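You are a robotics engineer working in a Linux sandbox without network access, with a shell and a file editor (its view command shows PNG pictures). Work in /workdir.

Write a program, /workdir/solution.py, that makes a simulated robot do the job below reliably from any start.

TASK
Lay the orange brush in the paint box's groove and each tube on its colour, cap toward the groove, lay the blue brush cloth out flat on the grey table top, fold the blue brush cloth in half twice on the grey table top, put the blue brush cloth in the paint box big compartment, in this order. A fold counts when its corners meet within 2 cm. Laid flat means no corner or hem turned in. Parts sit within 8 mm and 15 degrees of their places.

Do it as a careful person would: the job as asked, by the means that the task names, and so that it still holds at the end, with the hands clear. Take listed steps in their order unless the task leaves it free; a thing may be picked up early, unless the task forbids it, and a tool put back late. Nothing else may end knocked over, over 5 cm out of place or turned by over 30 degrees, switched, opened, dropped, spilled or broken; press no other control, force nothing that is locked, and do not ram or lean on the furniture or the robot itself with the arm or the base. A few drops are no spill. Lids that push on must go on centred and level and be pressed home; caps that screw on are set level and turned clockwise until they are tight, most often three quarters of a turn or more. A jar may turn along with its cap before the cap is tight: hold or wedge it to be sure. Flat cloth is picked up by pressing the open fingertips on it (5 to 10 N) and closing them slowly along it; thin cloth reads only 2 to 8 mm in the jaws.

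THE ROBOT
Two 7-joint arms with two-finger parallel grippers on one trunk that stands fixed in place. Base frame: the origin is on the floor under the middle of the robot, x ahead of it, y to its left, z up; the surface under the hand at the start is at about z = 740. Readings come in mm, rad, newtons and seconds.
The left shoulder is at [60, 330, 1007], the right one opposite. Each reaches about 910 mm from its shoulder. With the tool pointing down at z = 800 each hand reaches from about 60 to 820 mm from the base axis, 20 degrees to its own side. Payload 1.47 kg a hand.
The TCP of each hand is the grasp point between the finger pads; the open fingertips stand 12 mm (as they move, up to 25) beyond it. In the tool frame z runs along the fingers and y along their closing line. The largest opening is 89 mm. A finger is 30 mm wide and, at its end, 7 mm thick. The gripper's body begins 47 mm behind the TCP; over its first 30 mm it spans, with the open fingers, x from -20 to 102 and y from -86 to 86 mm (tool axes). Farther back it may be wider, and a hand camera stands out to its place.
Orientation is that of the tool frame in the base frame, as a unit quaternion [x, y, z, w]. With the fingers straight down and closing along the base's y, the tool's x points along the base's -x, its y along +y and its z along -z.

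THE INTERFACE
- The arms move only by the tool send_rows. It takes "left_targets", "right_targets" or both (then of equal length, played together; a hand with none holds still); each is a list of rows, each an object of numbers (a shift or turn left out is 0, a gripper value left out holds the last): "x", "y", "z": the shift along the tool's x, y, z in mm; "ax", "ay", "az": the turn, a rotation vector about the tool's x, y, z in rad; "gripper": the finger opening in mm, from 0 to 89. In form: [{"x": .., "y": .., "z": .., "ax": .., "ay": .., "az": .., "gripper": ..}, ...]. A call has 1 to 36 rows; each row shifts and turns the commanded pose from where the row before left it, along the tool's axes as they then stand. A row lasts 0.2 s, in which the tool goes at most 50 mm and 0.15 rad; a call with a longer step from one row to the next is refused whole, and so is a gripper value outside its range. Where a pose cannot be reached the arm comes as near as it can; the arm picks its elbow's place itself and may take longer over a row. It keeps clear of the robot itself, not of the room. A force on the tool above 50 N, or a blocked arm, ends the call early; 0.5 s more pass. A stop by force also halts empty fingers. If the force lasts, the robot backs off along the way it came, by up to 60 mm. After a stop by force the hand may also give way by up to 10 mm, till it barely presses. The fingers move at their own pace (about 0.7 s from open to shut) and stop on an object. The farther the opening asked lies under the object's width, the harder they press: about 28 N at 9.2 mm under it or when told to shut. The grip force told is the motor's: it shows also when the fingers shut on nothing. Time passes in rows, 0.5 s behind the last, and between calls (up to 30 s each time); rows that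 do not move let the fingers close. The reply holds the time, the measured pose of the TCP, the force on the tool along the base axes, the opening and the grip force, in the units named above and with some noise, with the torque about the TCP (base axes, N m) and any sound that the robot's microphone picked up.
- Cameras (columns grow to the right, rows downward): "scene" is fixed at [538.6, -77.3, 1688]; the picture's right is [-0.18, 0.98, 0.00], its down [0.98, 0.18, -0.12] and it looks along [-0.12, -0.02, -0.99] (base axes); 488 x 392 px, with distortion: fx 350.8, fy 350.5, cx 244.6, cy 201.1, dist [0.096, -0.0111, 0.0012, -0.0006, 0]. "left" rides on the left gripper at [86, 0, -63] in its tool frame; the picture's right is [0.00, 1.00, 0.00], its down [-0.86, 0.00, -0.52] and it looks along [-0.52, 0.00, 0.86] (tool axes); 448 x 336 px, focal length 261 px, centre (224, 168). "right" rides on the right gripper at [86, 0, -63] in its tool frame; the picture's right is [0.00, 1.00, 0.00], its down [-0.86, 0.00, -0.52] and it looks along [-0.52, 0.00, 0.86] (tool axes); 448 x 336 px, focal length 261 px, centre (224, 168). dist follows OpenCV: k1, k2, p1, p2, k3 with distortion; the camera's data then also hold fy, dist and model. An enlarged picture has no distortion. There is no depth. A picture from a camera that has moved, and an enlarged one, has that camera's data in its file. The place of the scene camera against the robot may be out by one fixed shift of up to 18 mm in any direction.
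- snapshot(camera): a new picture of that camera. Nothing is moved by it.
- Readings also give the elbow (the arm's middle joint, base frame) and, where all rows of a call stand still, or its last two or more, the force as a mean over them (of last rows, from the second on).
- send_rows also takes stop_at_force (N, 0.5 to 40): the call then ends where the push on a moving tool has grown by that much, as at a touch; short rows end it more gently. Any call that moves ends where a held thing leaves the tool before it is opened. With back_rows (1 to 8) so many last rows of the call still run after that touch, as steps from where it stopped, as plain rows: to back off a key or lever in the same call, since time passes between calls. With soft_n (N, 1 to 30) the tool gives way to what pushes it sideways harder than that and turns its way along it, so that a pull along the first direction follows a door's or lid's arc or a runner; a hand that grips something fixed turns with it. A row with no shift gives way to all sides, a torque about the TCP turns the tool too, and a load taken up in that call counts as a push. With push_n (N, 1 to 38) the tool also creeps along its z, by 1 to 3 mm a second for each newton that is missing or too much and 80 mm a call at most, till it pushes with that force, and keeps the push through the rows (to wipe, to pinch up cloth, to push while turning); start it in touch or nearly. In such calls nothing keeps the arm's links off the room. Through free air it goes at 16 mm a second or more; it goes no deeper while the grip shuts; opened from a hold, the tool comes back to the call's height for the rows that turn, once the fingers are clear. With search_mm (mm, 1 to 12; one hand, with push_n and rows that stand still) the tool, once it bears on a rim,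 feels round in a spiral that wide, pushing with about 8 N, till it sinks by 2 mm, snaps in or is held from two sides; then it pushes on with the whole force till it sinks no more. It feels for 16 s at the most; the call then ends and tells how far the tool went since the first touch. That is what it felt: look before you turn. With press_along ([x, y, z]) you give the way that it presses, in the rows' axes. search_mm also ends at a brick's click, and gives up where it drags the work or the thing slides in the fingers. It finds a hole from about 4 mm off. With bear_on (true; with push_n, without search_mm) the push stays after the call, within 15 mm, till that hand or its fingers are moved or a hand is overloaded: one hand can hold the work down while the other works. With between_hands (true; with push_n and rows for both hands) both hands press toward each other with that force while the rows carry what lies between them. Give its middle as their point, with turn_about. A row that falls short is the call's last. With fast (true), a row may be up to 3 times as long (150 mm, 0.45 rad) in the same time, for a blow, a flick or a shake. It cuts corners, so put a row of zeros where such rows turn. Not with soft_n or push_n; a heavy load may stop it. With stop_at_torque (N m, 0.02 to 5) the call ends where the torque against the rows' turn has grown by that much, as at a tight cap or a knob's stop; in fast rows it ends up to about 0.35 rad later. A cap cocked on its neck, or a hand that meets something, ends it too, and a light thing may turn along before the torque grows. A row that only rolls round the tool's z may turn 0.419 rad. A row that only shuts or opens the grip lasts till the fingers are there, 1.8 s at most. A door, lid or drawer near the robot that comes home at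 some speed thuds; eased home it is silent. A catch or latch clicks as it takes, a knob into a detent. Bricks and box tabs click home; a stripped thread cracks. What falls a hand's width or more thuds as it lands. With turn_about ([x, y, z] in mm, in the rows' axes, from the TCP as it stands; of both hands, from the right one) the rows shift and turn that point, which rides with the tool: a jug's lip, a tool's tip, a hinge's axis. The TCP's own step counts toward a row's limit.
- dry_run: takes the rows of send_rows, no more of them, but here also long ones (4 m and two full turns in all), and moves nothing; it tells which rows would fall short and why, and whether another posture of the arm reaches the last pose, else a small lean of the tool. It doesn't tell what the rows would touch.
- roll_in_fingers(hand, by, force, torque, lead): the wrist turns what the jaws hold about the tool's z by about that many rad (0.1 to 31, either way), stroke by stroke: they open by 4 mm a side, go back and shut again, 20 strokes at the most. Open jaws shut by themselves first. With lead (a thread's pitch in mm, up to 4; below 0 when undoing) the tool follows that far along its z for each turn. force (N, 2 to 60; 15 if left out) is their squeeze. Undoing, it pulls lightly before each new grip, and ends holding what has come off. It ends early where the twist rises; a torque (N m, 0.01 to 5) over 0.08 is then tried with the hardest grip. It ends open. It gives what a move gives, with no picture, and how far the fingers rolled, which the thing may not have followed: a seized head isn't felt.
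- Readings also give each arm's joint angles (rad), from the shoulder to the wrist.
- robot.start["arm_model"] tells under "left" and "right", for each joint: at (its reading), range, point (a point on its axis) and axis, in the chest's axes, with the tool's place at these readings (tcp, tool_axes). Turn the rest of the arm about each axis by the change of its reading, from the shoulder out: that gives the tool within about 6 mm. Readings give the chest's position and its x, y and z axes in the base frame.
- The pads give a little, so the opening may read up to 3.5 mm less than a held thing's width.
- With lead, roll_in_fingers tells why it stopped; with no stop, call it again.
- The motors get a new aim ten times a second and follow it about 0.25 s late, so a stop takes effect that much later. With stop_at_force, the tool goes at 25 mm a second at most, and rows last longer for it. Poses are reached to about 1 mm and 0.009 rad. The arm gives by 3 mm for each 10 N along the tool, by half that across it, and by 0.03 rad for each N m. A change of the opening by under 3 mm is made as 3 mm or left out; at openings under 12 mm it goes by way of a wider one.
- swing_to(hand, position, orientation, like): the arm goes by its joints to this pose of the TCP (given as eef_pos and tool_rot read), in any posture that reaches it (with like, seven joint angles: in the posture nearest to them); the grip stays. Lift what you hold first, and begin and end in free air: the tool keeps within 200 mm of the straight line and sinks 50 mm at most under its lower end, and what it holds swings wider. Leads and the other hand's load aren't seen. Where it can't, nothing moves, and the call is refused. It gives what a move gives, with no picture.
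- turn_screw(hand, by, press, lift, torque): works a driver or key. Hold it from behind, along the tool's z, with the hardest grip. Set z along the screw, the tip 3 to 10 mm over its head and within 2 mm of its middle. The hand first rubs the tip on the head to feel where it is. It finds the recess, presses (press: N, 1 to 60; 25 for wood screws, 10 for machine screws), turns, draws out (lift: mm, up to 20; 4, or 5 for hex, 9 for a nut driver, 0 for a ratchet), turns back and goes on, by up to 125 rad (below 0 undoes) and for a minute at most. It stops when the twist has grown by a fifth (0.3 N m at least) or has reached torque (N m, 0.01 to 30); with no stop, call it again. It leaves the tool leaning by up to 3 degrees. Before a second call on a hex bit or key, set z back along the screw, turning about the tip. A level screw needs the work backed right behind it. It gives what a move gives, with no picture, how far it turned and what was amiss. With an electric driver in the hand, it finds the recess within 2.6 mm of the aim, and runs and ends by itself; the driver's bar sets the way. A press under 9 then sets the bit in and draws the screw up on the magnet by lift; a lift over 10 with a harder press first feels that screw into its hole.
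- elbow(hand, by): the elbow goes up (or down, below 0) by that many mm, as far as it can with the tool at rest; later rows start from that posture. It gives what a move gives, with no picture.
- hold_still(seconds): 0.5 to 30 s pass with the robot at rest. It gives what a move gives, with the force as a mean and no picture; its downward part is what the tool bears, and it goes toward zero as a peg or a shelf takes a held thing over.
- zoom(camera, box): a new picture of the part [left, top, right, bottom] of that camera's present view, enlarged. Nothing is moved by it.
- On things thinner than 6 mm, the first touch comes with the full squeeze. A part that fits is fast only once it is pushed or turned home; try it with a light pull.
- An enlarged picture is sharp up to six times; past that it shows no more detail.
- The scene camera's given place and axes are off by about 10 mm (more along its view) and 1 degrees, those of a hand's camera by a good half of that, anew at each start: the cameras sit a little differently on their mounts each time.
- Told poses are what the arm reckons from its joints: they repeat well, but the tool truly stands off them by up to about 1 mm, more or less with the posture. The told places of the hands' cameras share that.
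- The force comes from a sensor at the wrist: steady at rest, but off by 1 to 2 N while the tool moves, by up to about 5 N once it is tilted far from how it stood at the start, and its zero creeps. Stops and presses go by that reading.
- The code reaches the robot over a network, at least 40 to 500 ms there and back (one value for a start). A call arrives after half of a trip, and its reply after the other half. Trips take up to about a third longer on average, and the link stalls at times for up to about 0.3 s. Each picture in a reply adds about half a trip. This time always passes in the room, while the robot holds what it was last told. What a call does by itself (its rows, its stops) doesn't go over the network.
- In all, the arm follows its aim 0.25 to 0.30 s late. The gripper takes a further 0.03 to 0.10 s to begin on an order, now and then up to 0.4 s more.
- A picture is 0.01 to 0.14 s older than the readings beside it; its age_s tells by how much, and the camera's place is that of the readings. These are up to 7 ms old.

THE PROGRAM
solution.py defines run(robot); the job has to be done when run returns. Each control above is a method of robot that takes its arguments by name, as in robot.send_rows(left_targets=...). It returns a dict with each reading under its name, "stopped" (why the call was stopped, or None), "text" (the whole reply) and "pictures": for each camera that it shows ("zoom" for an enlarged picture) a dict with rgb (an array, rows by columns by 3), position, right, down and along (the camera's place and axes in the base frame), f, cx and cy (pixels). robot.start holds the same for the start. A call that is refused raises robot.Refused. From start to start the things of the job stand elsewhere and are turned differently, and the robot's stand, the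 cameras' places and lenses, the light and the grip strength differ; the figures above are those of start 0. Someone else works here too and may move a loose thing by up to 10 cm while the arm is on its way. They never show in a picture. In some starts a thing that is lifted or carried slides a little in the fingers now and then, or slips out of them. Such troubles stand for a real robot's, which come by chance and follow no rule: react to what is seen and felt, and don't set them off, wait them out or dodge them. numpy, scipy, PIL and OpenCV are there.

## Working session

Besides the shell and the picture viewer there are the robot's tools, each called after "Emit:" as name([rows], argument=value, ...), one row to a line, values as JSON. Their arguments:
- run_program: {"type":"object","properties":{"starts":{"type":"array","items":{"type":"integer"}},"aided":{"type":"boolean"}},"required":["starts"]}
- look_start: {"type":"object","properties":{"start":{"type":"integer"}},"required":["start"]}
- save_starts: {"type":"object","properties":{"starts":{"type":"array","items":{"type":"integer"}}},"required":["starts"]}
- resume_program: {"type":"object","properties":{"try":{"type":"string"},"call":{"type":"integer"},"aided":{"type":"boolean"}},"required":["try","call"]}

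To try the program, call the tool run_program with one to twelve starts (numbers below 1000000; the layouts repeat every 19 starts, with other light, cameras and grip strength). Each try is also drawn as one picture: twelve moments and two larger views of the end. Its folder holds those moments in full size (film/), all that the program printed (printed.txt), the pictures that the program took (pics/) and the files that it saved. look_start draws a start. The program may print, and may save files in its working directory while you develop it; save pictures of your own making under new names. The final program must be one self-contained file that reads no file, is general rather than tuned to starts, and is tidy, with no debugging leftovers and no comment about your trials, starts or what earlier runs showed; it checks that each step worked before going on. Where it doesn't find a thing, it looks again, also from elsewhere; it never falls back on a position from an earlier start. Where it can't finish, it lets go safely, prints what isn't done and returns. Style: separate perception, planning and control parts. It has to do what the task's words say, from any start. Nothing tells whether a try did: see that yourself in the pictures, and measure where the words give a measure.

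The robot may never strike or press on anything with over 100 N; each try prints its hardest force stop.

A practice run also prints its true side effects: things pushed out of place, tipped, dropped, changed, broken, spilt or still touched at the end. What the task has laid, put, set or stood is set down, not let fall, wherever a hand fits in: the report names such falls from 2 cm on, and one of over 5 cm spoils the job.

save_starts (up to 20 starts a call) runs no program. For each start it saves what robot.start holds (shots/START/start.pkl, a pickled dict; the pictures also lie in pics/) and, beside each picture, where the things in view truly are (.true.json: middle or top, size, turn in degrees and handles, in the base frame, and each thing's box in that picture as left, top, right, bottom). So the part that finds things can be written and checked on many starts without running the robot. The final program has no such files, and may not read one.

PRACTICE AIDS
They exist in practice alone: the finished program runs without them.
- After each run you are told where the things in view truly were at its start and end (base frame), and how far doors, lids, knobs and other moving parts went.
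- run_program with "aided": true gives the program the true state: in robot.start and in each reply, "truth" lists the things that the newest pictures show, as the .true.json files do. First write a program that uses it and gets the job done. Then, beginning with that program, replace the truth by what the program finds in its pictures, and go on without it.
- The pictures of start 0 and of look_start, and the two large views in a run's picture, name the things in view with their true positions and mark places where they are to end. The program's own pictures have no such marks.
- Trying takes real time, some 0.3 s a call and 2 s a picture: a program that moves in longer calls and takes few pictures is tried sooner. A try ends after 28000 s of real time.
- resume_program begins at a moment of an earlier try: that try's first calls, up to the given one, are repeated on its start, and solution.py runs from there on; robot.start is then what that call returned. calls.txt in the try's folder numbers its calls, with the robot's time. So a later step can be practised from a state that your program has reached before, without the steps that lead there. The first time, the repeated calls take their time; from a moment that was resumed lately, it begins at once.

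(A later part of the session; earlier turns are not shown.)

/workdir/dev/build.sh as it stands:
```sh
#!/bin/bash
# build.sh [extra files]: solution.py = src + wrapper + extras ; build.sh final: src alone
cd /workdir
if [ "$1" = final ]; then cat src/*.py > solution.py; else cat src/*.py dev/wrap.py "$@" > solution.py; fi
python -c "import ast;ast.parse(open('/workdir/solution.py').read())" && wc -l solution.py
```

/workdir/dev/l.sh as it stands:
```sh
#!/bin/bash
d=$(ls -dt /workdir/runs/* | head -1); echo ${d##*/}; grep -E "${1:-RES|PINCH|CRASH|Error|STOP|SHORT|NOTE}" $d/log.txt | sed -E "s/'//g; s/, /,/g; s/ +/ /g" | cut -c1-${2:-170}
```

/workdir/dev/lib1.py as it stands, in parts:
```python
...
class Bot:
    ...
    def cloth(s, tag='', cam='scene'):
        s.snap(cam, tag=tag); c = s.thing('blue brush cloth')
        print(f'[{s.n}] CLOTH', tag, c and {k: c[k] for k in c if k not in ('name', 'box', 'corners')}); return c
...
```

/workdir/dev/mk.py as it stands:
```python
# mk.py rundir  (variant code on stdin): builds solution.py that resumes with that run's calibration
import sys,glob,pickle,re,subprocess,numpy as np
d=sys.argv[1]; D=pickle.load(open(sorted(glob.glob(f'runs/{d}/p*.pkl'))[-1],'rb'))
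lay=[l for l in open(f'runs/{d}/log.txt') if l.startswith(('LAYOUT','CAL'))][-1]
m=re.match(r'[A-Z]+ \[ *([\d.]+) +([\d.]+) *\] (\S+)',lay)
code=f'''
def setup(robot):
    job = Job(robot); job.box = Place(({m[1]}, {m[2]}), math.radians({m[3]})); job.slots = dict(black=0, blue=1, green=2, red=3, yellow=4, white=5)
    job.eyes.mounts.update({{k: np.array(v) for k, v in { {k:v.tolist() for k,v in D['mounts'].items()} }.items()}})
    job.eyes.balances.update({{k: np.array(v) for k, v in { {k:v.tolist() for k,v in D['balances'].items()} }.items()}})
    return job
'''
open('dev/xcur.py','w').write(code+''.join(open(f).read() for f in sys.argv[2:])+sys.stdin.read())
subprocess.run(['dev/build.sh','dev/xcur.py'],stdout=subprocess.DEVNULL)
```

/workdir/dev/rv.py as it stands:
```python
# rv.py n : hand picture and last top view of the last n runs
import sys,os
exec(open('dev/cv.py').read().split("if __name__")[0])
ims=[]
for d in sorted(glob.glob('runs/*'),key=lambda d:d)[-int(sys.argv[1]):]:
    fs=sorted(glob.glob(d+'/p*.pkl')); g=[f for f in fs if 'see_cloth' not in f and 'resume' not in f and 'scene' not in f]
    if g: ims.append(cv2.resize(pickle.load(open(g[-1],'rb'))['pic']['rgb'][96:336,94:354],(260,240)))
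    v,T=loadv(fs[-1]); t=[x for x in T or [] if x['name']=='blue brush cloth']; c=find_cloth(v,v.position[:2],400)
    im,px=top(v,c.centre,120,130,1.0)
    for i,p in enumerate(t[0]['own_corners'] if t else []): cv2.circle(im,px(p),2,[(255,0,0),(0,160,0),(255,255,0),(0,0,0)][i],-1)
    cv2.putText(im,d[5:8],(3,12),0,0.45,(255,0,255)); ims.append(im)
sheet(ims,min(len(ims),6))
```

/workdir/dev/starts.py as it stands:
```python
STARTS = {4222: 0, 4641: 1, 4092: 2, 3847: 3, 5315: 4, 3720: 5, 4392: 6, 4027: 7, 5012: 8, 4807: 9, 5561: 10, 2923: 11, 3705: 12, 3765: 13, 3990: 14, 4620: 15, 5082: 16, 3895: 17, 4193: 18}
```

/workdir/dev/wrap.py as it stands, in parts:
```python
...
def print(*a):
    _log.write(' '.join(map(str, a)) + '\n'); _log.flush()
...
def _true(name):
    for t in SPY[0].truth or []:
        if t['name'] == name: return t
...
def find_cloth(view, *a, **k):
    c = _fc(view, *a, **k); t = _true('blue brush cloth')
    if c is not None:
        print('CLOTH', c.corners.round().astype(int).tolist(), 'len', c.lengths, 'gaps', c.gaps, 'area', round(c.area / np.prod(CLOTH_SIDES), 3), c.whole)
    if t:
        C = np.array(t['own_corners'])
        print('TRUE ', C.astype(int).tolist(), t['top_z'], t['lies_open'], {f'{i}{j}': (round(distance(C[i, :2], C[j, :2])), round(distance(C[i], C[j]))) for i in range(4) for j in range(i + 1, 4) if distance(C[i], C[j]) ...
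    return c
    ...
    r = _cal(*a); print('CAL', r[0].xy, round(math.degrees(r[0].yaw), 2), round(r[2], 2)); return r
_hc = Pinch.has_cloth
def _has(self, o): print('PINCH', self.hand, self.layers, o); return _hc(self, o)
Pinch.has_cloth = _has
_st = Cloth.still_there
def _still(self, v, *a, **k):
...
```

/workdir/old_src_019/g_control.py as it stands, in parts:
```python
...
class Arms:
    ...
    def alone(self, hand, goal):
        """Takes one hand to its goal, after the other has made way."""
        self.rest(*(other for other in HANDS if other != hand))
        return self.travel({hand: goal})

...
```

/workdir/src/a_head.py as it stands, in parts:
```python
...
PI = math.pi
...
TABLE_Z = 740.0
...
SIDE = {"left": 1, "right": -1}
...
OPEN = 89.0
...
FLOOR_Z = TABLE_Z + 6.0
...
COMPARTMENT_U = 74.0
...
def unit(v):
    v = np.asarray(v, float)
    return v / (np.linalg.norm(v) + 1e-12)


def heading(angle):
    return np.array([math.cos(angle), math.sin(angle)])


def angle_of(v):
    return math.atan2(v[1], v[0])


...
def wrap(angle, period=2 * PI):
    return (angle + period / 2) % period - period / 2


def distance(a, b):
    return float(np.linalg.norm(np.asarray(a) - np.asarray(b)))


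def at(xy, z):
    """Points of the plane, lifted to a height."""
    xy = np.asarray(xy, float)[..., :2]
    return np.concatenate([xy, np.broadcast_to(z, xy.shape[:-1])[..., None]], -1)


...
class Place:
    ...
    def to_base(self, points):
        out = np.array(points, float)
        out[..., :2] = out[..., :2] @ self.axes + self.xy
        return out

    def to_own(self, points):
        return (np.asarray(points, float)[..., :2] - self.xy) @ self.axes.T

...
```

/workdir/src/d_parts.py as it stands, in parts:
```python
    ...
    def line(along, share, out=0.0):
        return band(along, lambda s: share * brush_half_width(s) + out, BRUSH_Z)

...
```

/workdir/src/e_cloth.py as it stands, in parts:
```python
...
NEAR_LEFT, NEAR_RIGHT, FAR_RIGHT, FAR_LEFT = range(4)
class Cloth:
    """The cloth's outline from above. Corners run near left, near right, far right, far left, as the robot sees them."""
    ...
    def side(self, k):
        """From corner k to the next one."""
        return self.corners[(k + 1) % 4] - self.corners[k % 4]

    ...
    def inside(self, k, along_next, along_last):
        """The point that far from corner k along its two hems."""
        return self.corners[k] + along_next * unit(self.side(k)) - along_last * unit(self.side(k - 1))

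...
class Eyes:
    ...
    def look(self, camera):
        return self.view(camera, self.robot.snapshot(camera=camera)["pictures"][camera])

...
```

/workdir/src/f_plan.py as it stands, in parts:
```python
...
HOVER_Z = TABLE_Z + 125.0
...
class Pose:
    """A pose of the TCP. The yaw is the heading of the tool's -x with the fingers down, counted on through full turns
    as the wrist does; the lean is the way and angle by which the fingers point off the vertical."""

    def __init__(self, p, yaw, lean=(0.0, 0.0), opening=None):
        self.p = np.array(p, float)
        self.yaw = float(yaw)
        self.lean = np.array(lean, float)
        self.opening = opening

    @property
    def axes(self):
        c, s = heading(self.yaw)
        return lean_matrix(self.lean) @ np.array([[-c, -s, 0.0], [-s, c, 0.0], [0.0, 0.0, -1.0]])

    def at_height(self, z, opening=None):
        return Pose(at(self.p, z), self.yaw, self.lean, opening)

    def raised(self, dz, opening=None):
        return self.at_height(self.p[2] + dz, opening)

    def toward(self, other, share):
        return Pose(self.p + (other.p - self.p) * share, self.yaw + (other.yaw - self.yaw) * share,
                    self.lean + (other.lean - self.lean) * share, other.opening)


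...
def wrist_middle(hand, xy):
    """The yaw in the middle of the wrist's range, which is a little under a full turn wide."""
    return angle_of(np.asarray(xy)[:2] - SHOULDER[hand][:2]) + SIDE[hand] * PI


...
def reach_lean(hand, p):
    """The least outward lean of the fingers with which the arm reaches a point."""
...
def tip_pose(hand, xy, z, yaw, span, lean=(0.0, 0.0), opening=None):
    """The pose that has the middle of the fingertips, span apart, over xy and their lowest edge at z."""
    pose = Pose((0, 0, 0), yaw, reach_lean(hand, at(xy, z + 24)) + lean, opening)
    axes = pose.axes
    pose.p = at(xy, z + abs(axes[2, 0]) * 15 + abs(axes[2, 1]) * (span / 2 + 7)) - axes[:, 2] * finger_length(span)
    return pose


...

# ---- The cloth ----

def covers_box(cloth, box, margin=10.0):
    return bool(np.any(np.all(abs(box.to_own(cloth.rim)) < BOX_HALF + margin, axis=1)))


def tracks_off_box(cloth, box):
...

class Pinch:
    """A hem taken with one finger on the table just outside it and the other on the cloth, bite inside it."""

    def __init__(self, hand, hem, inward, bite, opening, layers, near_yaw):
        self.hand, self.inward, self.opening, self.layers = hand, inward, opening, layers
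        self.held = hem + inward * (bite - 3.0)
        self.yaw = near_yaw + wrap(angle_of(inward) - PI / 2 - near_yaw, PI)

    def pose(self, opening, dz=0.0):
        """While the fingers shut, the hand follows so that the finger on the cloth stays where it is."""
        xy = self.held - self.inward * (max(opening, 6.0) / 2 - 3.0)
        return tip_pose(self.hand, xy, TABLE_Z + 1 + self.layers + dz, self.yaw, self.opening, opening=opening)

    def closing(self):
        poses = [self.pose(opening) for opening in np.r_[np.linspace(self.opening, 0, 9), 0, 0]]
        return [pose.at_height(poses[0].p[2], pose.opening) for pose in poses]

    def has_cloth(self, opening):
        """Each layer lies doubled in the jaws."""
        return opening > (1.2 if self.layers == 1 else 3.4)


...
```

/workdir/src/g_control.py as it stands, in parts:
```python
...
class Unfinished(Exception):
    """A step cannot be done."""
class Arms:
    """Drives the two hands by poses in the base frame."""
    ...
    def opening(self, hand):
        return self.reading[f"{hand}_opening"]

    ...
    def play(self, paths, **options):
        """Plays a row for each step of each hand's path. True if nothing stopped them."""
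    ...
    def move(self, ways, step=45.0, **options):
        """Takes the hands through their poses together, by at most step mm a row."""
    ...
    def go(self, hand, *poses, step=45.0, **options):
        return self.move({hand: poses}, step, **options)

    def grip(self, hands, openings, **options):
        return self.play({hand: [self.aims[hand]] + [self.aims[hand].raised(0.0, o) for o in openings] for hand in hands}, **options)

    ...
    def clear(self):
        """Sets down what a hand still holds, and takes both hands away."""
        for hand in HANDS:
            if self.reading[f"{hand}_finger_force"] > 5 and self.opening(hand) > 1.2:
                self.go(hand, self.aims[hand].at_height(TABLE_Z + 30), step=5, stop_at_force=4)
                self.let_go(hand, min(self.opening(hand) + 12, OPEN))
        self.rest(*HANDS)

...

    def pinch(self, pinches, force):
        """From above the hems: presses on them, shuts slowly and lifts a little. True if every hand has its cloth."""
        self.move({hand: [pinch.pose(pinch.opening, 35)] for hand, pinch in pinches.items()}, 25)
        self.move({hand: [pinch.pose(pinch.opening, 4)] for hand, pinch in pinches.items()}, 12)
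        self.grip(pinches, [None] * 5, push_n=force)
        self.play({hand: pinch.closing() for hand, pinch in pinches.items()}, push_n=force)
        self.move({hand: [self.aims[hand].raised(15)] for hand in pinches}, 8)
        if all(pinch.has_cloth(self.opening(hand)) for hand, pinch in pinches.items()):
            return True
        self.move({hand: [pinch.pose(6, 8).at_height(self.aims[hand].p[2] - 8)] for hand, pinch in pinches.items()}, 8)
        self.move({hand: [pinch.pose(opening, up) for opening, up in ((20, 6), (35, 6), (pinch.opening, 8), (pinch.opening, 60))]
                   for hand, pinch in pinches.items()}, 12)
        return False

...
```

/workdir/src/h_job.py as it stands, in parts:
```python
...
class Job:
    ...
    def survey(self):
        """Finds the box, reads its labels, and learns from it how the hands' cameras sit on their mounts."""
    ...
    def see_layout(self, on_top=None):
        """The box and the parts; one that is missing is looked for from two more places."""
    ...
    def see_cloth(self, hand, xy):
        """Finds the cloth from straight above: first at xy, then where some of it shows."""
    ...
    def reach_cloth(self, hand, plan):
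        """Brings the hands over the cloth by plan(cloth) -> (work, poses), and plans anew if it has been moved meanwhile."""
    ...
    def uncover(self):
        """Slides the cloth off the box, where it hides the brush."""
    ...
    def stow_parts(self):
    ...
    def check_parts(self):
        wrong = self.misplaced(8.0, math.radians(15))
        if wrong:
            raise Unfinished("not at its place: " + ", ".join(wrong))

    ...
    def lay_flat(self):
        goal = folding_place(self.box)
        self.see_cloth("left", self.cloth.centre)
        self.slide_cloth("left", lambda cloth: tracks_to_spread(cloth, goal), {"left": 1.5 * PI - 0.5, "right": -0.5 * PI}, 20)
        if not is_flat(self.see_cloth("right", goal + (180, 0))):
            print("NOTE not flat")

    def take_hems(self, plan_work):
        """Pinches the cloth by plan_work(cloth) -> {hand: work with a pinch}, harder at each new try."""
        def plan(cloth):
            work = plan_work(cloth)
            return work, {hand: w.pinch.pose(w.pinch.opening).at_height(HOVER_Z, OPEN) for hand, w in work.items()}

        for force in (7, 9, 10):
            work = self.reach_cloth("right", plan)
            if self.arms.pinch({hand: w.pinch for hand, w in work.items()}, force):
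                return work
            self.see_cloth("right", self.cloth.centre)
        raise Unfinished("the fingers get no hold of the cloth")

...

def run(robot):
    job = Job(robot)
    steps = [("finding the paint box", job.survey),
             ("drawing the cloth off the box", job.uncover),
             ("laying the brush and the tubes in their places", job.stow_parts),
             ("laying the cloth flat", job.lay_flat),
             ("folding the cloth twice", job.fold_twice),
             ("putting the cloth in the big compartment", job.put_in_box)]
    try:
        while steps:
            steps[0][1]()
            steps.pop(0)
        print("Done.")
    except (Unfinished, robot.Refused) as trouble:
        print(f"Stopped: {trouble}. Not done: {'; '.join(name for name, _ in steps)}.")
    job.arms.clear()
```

View /workdir/v/a.png

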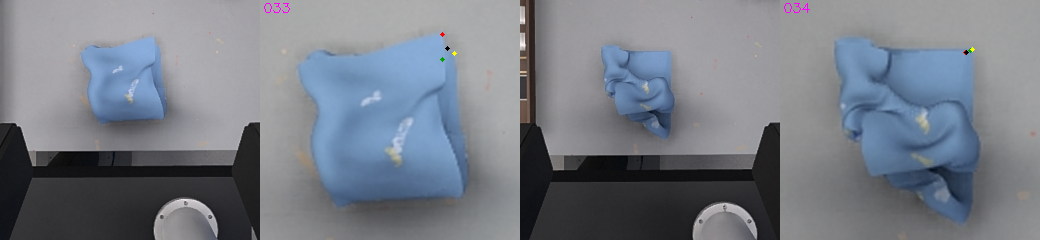

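```bash
cd /workdir && cp -r src old_src_034 && python - <<'EOF'
s=open('src/f_plan.py').read()
i=s.index('class Pinch:')
s=s[:i]+'''class Pinch(NamedTuple):
    """How a hand takes up flat cloth: where, along which line and from what opening its fingers shut, and what they
    read at least when they have all the layers. Set on the cloth, two fingers raise a ridge of its top layer alone.
    At an edge, the outer finger stands on the table and pushes all layers up against the inner one, which stays put."""
    hand: str
    held: np.ndarray
    inward: np.ndarray
    yaw: float
    opening: float
    at_edge: bool
    force: float
    least: float

    def pose(self, opening, dz=0.0):
        xy = self.held - self.at_edge * self.inward * (max(opening, 6.0) / 2 - 3.0)
        lean = self.at_edge * self.inward * math.asin(2.0 / (max(opening, 24.0) + 7))
        return tip_pose(self.hand, xy, TABLE_Z + 3 + dz, self.yaw, self.opening, lean, opening)

    def closing(self):
        poses = [self.pose(opening) for opening in np.r_[np.linspace(self.opening, 0, 9), 0, 0]]
        return [pose.at_height(poses[0].p[2], pose.opening) for pose in poses]


def jaw_yaw(line, near):
    """The yaw, nearest to a given one, at which the fingers shut along a line."""
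    return near + wrap(angle_of(line) - PI / 2 - near, PI)


class Handling(NamedTuple):
    """One hand's work on the cloth: the pinch, the way with the cloth in hand, and the way out as the fingers open."""
    pinch: Pinch
    way: list
    out: list


def hang_and_lay(pinch, goal, ahead, hang, run, floor=TABLE_Z, turn=0.0, clear=25.0):
    """Lifts the cloth till it hangs free, then lays it down from its lowest point on, while the hand goes ahead by run."""
    def pose(on, up, lean=0.0, opening=None):
        return tip_pose(pinch.hand, goal + ahead * on, floor + up, pinch.yaw + turn, opening or 6, -0.4 * lean * ahead, opening)

    lifts = (0.6 * hang,) if floor == TABLE_Z else (0.6 * hang, hang + clear)
    way = [tip_pose(pinch.hand, pinch.held, TABLE_Z + up, pinch.yaw, 6) for up in lifts]
    way += [pose(-run - 30, hang + clear), pose(-run, hang), pose(-0.45 * run, 0.45 * hang, 0.5), pose(-18, 14, 1), pose(0, 8, 1)]
    out = ((3, 8, 1, 14), (10, 9, 1, 30), (22, 14, 0.8, 45), (40, 33, 0.4, 45), (40, 108, 0, 45))
    return Handling(pinch, way, [pose(*station) for station in out])


def first_fold(cloth):
    """The hands lift the cloth by the middles of its long hems, so that it hangs doubled, and lay it down toward the robot."""
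    ahead = unit(cloth.side(FAR_LEFT) - cloth.side(NEAR_RIGHT))
    middles = {"left": cloth.middle(FAR_LEFT), "right": cloth.middle(NEAR_RIGHT)}
    shift = np.array([SPINE_X - cloth.centre[0], 0.0])
    work = {}
    for hand, middle in middles.items():
        held = middle + 24 * unit(cloth.centre - middle)
        pinch = Pinch(hand, held, ahead, jaw_yaw(ahead, SIDE[hand] * 1.5 * PI), opening=48, at_edge=False, force=7, least=1.2)
        work[hand] = hang_and_lay(pinch, held + shift, ahead, hang=163, run=245)
    return work


def second_fold(cloth, inset=90, bite=52, lead=52, lean=0.75, turn=0.0, height=90, low=10):
    """One hand takes both layers of the left hem in the middle, turns them over and lays them on the right hem."""
    inward = unit(cloth.side(NEAR_LEFT) - cloth.side(FAR_RIGHT))
    start = cloth.inside(FAR_LEFT, inset, 0) + (bite - 3) * inward
    end = cloth.inside(FAR_RIGHT, 0, inset) - lead * inward
    pinch = Pinch("right", start, inward, jaw_yaw(inward, -PI), opening=bite + 11, at_edge=True, force=9, least=3.4)

    def pose(xy, up, share, opening=None):
        return tip_pose("right", xy, TABLE_Z + low + up, pinch.yaw + turn * share, opening or 6, -lean * share * inward, opening)

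    arc = ((0.12, 0.42), (0.3, 0.85), (0.5, 1), (0.75, 0.65), (0.9, 0.25), (1, 0))
    out = ((3.5, 0, 1, 14), (14, 0.5, 0.8, 35), (26, 1, 0.6, 53), (47, 3, 0.4, 53), (67, 28, 0.2, 53), (47, 90, 0, 53))
    return {"right": Handling(pinch, [pose(start + (end - start) * share, height * up, share) for share, up in arc],
                              [pose(end + on * inward, *rest) for on, *rest in out])}


def carry_to_box(cloth, box, bite=65, gap=8, force=12, drag=50):
    """The folded cloth is taken by the corner where its folds cross: hung from there, its layers cannot shift.
    It is turned by a quarter, so that its longer side lies along the compartment's."""
    corner, tip = cloth.corners[NEAR_LEFT], cloth.corners[FAR_RIGHT]
    inward = unit(tip - corner)
    held = corner + (bite - 3) * inward
    turn = wrap(box.yaw + PI / 2 - angle_of(cloth.side(NEAR_RIGHT) - cloth.side(FAR_LEFT)))
    ahead = -heading(angle_of(inward) + turn)
    goal = box.to_base((COMPARTMENT_U, 0)) + ahead * distance(held, (corner + tip) / 2)
    hand = "left" if not reach_lean("left", at(held, TABLE_Z + 24)).any() else "right"
    yaw = jaw_yaw(inward, wrist_middle(hand, (held + goal) / 2) - turn / 2)
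    pinch = Pinch(hand, held, inward, yaw, opening=bite + gap, at_edge=True, force=force, least=3.4)
    hang = distance(held, tip)
    return {hand: hang_and_lay(pinch, goal, ahead, hang, hang + drag, FLOOR_Z, turn, clear=40)}
'''
s=s.replace('''# ---- The cloth ----

def covers_box''','''# ---- The cloth ----

SPINE_X = 340.0


def covers_box''')
open('src/f_plan.py','w').write(s)

s=open('src/e_cloth.py').read()
s=s.replace('''    @property
    def lengths(self):''','''    def middle(self, k):
        return self.corners[k] + self.side(k) / 2

    @property
    def lengths(self):''')
open('src/e_cloth.py','w').write(s)

s=open('src/g_control.py').read()
i=s.index('    def pinch(self, pinches, force):')
s=s[:i]+'''    def pinch(self, pinches, harder):
        """From above the cloth: presses on it, shuts slowly and lifts a little. True if every hand has its layers."""
        force = max(pinch.force for pinch in pinches.values()) + harder
        self.move({hand: [pinch.pose(pinch.opening, 35)] for hand, pinch in pinches.items()}, 25)
        self.move({hand: [pinch.pose(pinch.opening, 4)] for hand, pinch in pinches.items()}, 12)
        self.grip(pinches, [None] * 5, push_n=force)
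        self.play({hand: pinch.closing() for hand, pinch in pinches.items()}, push_n=force)
        self.move({hand: [self.aims[hand].raised(15)] for hand in pinches}, 8)
        if self.has_cloth(pinches):
            return True
        self.move({hand: [self.aims[hand].raised(-8)] for hand in pinches}, 8)
        self.move({hand: [pinch.pose(opening, up) for opening, up in ((20, 6), (35, 6), (pinch.opening, 8), (pinch.opening, 60))]
                   for hand, pinch in pinches.items()}, 12)
        return False

    def has_cloth(self, pinches):
        return all(self.opening(hand) > pinch.least for hand, pinch in pinches.items())

    def handle(self, work):
        """With the cloth in hand: brings it to its place and lets go."""
        self.move({hand: handling.way for hand, handling in work.items()}, 14)
        self.move({hand: handling.out for hand, handling in work.items()}, 12)


'''
open('src/g_control.py','w').write(s)

s=open('src/h_job.py').read()
i=s.index('    def take_hems'); j=s.index('def run(robot)')
s=s[:i]+'''    def handle_cloth(self, plan_work):
        """Does plan_work(cloth) -> {hand: handling}; a pinch that fails is tried again, and harder."""
        def plan(cloth):
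            work = plan_work(cloth)
            return work, {hand: w.pinch.pose(w.pinch.opening).at_height(HOVER_Z, OPEN) for hand, w in work.items()}

        for harder in (0, 2, 3):
            work = self.reach_cloth("right", plan)
            if self.arms.pinch({hand: w.pinch for hand, w in work.items()}, harder):
                return self.arms.handle(work)
            self.see_cloth("right", self.cloth.centre)
        raise Unfinished("the fingers get no hold of the cloth")

    def fold_once(self):
        self.handle_cloth(first_fold)
        self.see_cloth("right", np.array([SPINE_X + 80, self.cloth.centre[1]]))

    def fold_again(self):
        self.handle_cloth(second_fold)
        self.see_cloth("right", self.cloth.centre - (0, 70))

    def put_in_box(self):
        self.handle_cloth(lambda cloth: carry_to_box(cloth, self.box))
        self.see_cloth("left", self.box.to_base((COMPARTMENT_U, 0)))
        self.see_layout()
        self.check_parts()


'''+s[j:]
s=s.replace('''("folding the cloth twice", job.fold_twice),''','''("folding the cloth in half", job.fold_once),
             ("folding it in half again", job.fold_again),''')
open('src/h_job.py','w').write(s)

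s=open('dev/wrap.py').read()
a=s.index('_hc = Pinch.has_cloth'); b=s.index('_st = Cloth.still_there')
s=s[:a]+'''_hc = Arms.has_cloth
def _has(self, p):
    for h in p: print('PINCH', h, 0, self.opening(h))
    return _hc(self, p)
Arms.has_cloth = _has
'''+s[b:]
open('dev/wrap.py','w').write(s)
EOF
cat > dev/xn.py <<'EOF'
def quad_idx(C):
    C = np.array(C, float)[:, :2]; o = np.argsort(C[:, 0]); return np.r_[o[:2][np.argsort(-C[o[:2], 1])], o[2:][np.argsort(C[o[2:], 1])]]
def resume(robot):
    job = setup(robot); v = job.eyes.look('right'); job.cloth = find_cloth(v, v.position[:2], 400); return job
def rep(job, tag):
    t = _true('blue brush cloth'); C = np.array(t['own_corners'], float); C = C[np.argsort(C[:, 2], kind='stable')]
    print('RES', tag, *[','.join(str(int(x)) for x in (p - C[0]).round()) for p in C[1:]], f'max {max(distance(a, b) for a in C for b in C):.0f}', 'len', job.cloth.lengths.round().astype(int).tolist(), 'top', t['top_z'], t['lies_open'])
def put(job, **k):
    job.handle_cloth(lambda c: carry_to_box(c, job.box, **k)); job.see_cloth("left", job.box.to_base((COMPARTMENT_U, 0))); rep(job, f'box {k}')
    print('RES in', (job.box.to_own(job.cloth.corners) - (COMPARTMENT_U, 0)).round().astype(int).tolist())
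def fold2(job, **k):
    job.handle_cloth(lambda c: second_fold(c, **k)); job.see_cloth("right", job.cloth.centre - (0, 70)); rep(job, f'f2 {k}')
EOF
python dev/mk.py 028_start1 dev/xn.py <<'EOF'
def experiment(robot):
    job = resume(robot); put(job)
EOF
```

```text
(no output)
```

Emit:
resume_program(try="028_start1", call=80, aided=true)

```text
start 1: the program ran to its end; ended at 240 s after 15 calls; force stops 0; side effects: none; picture: runs/035_start1/film.png
truly, at the start (base frame, mm): white small tube middle [548.0, 246.0, 754.0], turned -90.0 degrees; yellow small tube middle [444.0, 114.0, 754.0], turned 90.0 degrees; red small tube middle [548.0, 114.0, 754.0], turned 90.0 degrees; green small tube middle [444.0, 246.0, 754.0], turned -90.0 degrees; blue small tube middle [496.0, 114.0, 754.0], turned 90.0 degrees; black small tube middle [496.0, 246.0, 754.0], turned -90.0 degrees; orange brush middle [589.0, 180.0, 752.0], turned -90.0 degrees; blue brush cloth middle [754.0, 210.0, 745.0], its own corners [[567.0, 351.0, 741.0], [580.0, 63.0, 752.0], [932.0, 63.0, 741.0], [928.0, 365.0, 741.0]], 100% lying open; grey table top top [572.0, -270.0, 740.0], turned 90.0 degrees; paint box big compartment top [512.0, 180.0, 746.0], turned -90.0 degrees; canvas key middle [441.0, 419.0, 759.0], turned -180.0 degrees; canvas key middle [493.0, 419.0, 759.0], turned -180.0 degrees; canvas key middle [389.0, 419.0, 759.0], turned -180.0 degrees; key rest middle [415.0, 455.0, 748.0], turned -90.0 degrees; canvas key middle [337.0, 419.0, 759.0], turned -180.0 degrees; canvas key middle [441.0, 499.0, 759.0], turned 180.0 degrees
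truly, at the end (base frame, mm): white small tube middle [548.0, 246.0, 754.0], turned -90.0 degrees; yellow small tube middle [429.0, 114.0, 754.0], turned 93.0 degrees; red small tube middle [548.0, 114.0, 754.0], turned 90.0 degrees; green small tube middle [444.0, 246.0, 754.0], turned -90.0 degrees; blue small tube middle [457.0, 62.0, 770.0], turned 86.0 degrees; black small tube middle [494.0, 238.0, 754.0], turned -85.0 degrees; orange brush middle [585.0, 180.0, 752.0], turned -80.0 degrees; blue brush cloth middle [514.0, 183.0, 766.0], its own corners [[564.0, 264.0, 763.0], [577.0, 279.0, 755.0], [594.0, 255.0, 747.0], [583.0, 259.0, 759.0]], 25% lying open; grey table top top [572.0, -270.0, 740.0], turned 90.0 degrees; paint box big compartment top [512.0, 180.0, 746.0], turned -90.0 degrees; folded t-shirt middle [385.0, -693.0, 771.0], turned -89.0 degrees; folded t-shirt middle [393.0, -688.0, 750.0], turned -91.0 degrees; paint box middle [438.0, 180.0, 753.0], turned -90.0 degrees
```

```bash
cd /workdir && dev/l.sh; python dev/rv.py 1
```

```text
035_start1
PINCH left 0 4.5
RES box {} -17,24,8 -11,4,12 -30,9,16 max 35 len [184,149,183,143] top 805.0 0.25
RES in [[-60,100],[-68,-83],[81,-77],[82,106]]
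```

View /workdir/v/a.png

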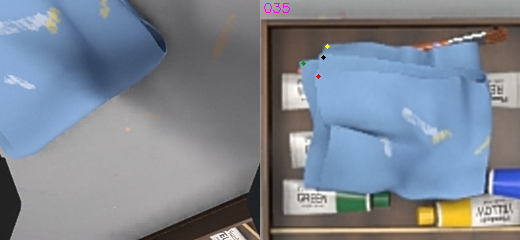

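```bash
cd /workdir && cat > dev/x9.py <<'EOF'
VAR = {0: (52, 0.0), 1: (52, 0.0), 2: (52, 0.07), 3: (52, 0.07), 4: (47, 0.0), 5: (47, 0.0),
       17: (47, 0.07), 18: (47, 0.07), 8: (50, 0.14), 9: (50, 0.14), 10: (56, 0.07), 12: (56, 0.14)}
def experiment(robot):
    st = STARTS[int(robot.start['left_eef_pos'][0] * 10)]; v = VAR[st]
    job = Job(robot); job.survey(); job.uncover(); job.stow_parts(); job.lay_flat(); job.fold_once()
    fold2(job, lead=v[0], turn=v[1]); put(job); job.see_layout(); job.check_parts(); job.arms.clear()
EOF
dev/build.sh dev/starts.py dev/xn.py dev/x9.py
```

```text
1544 solution.py
```

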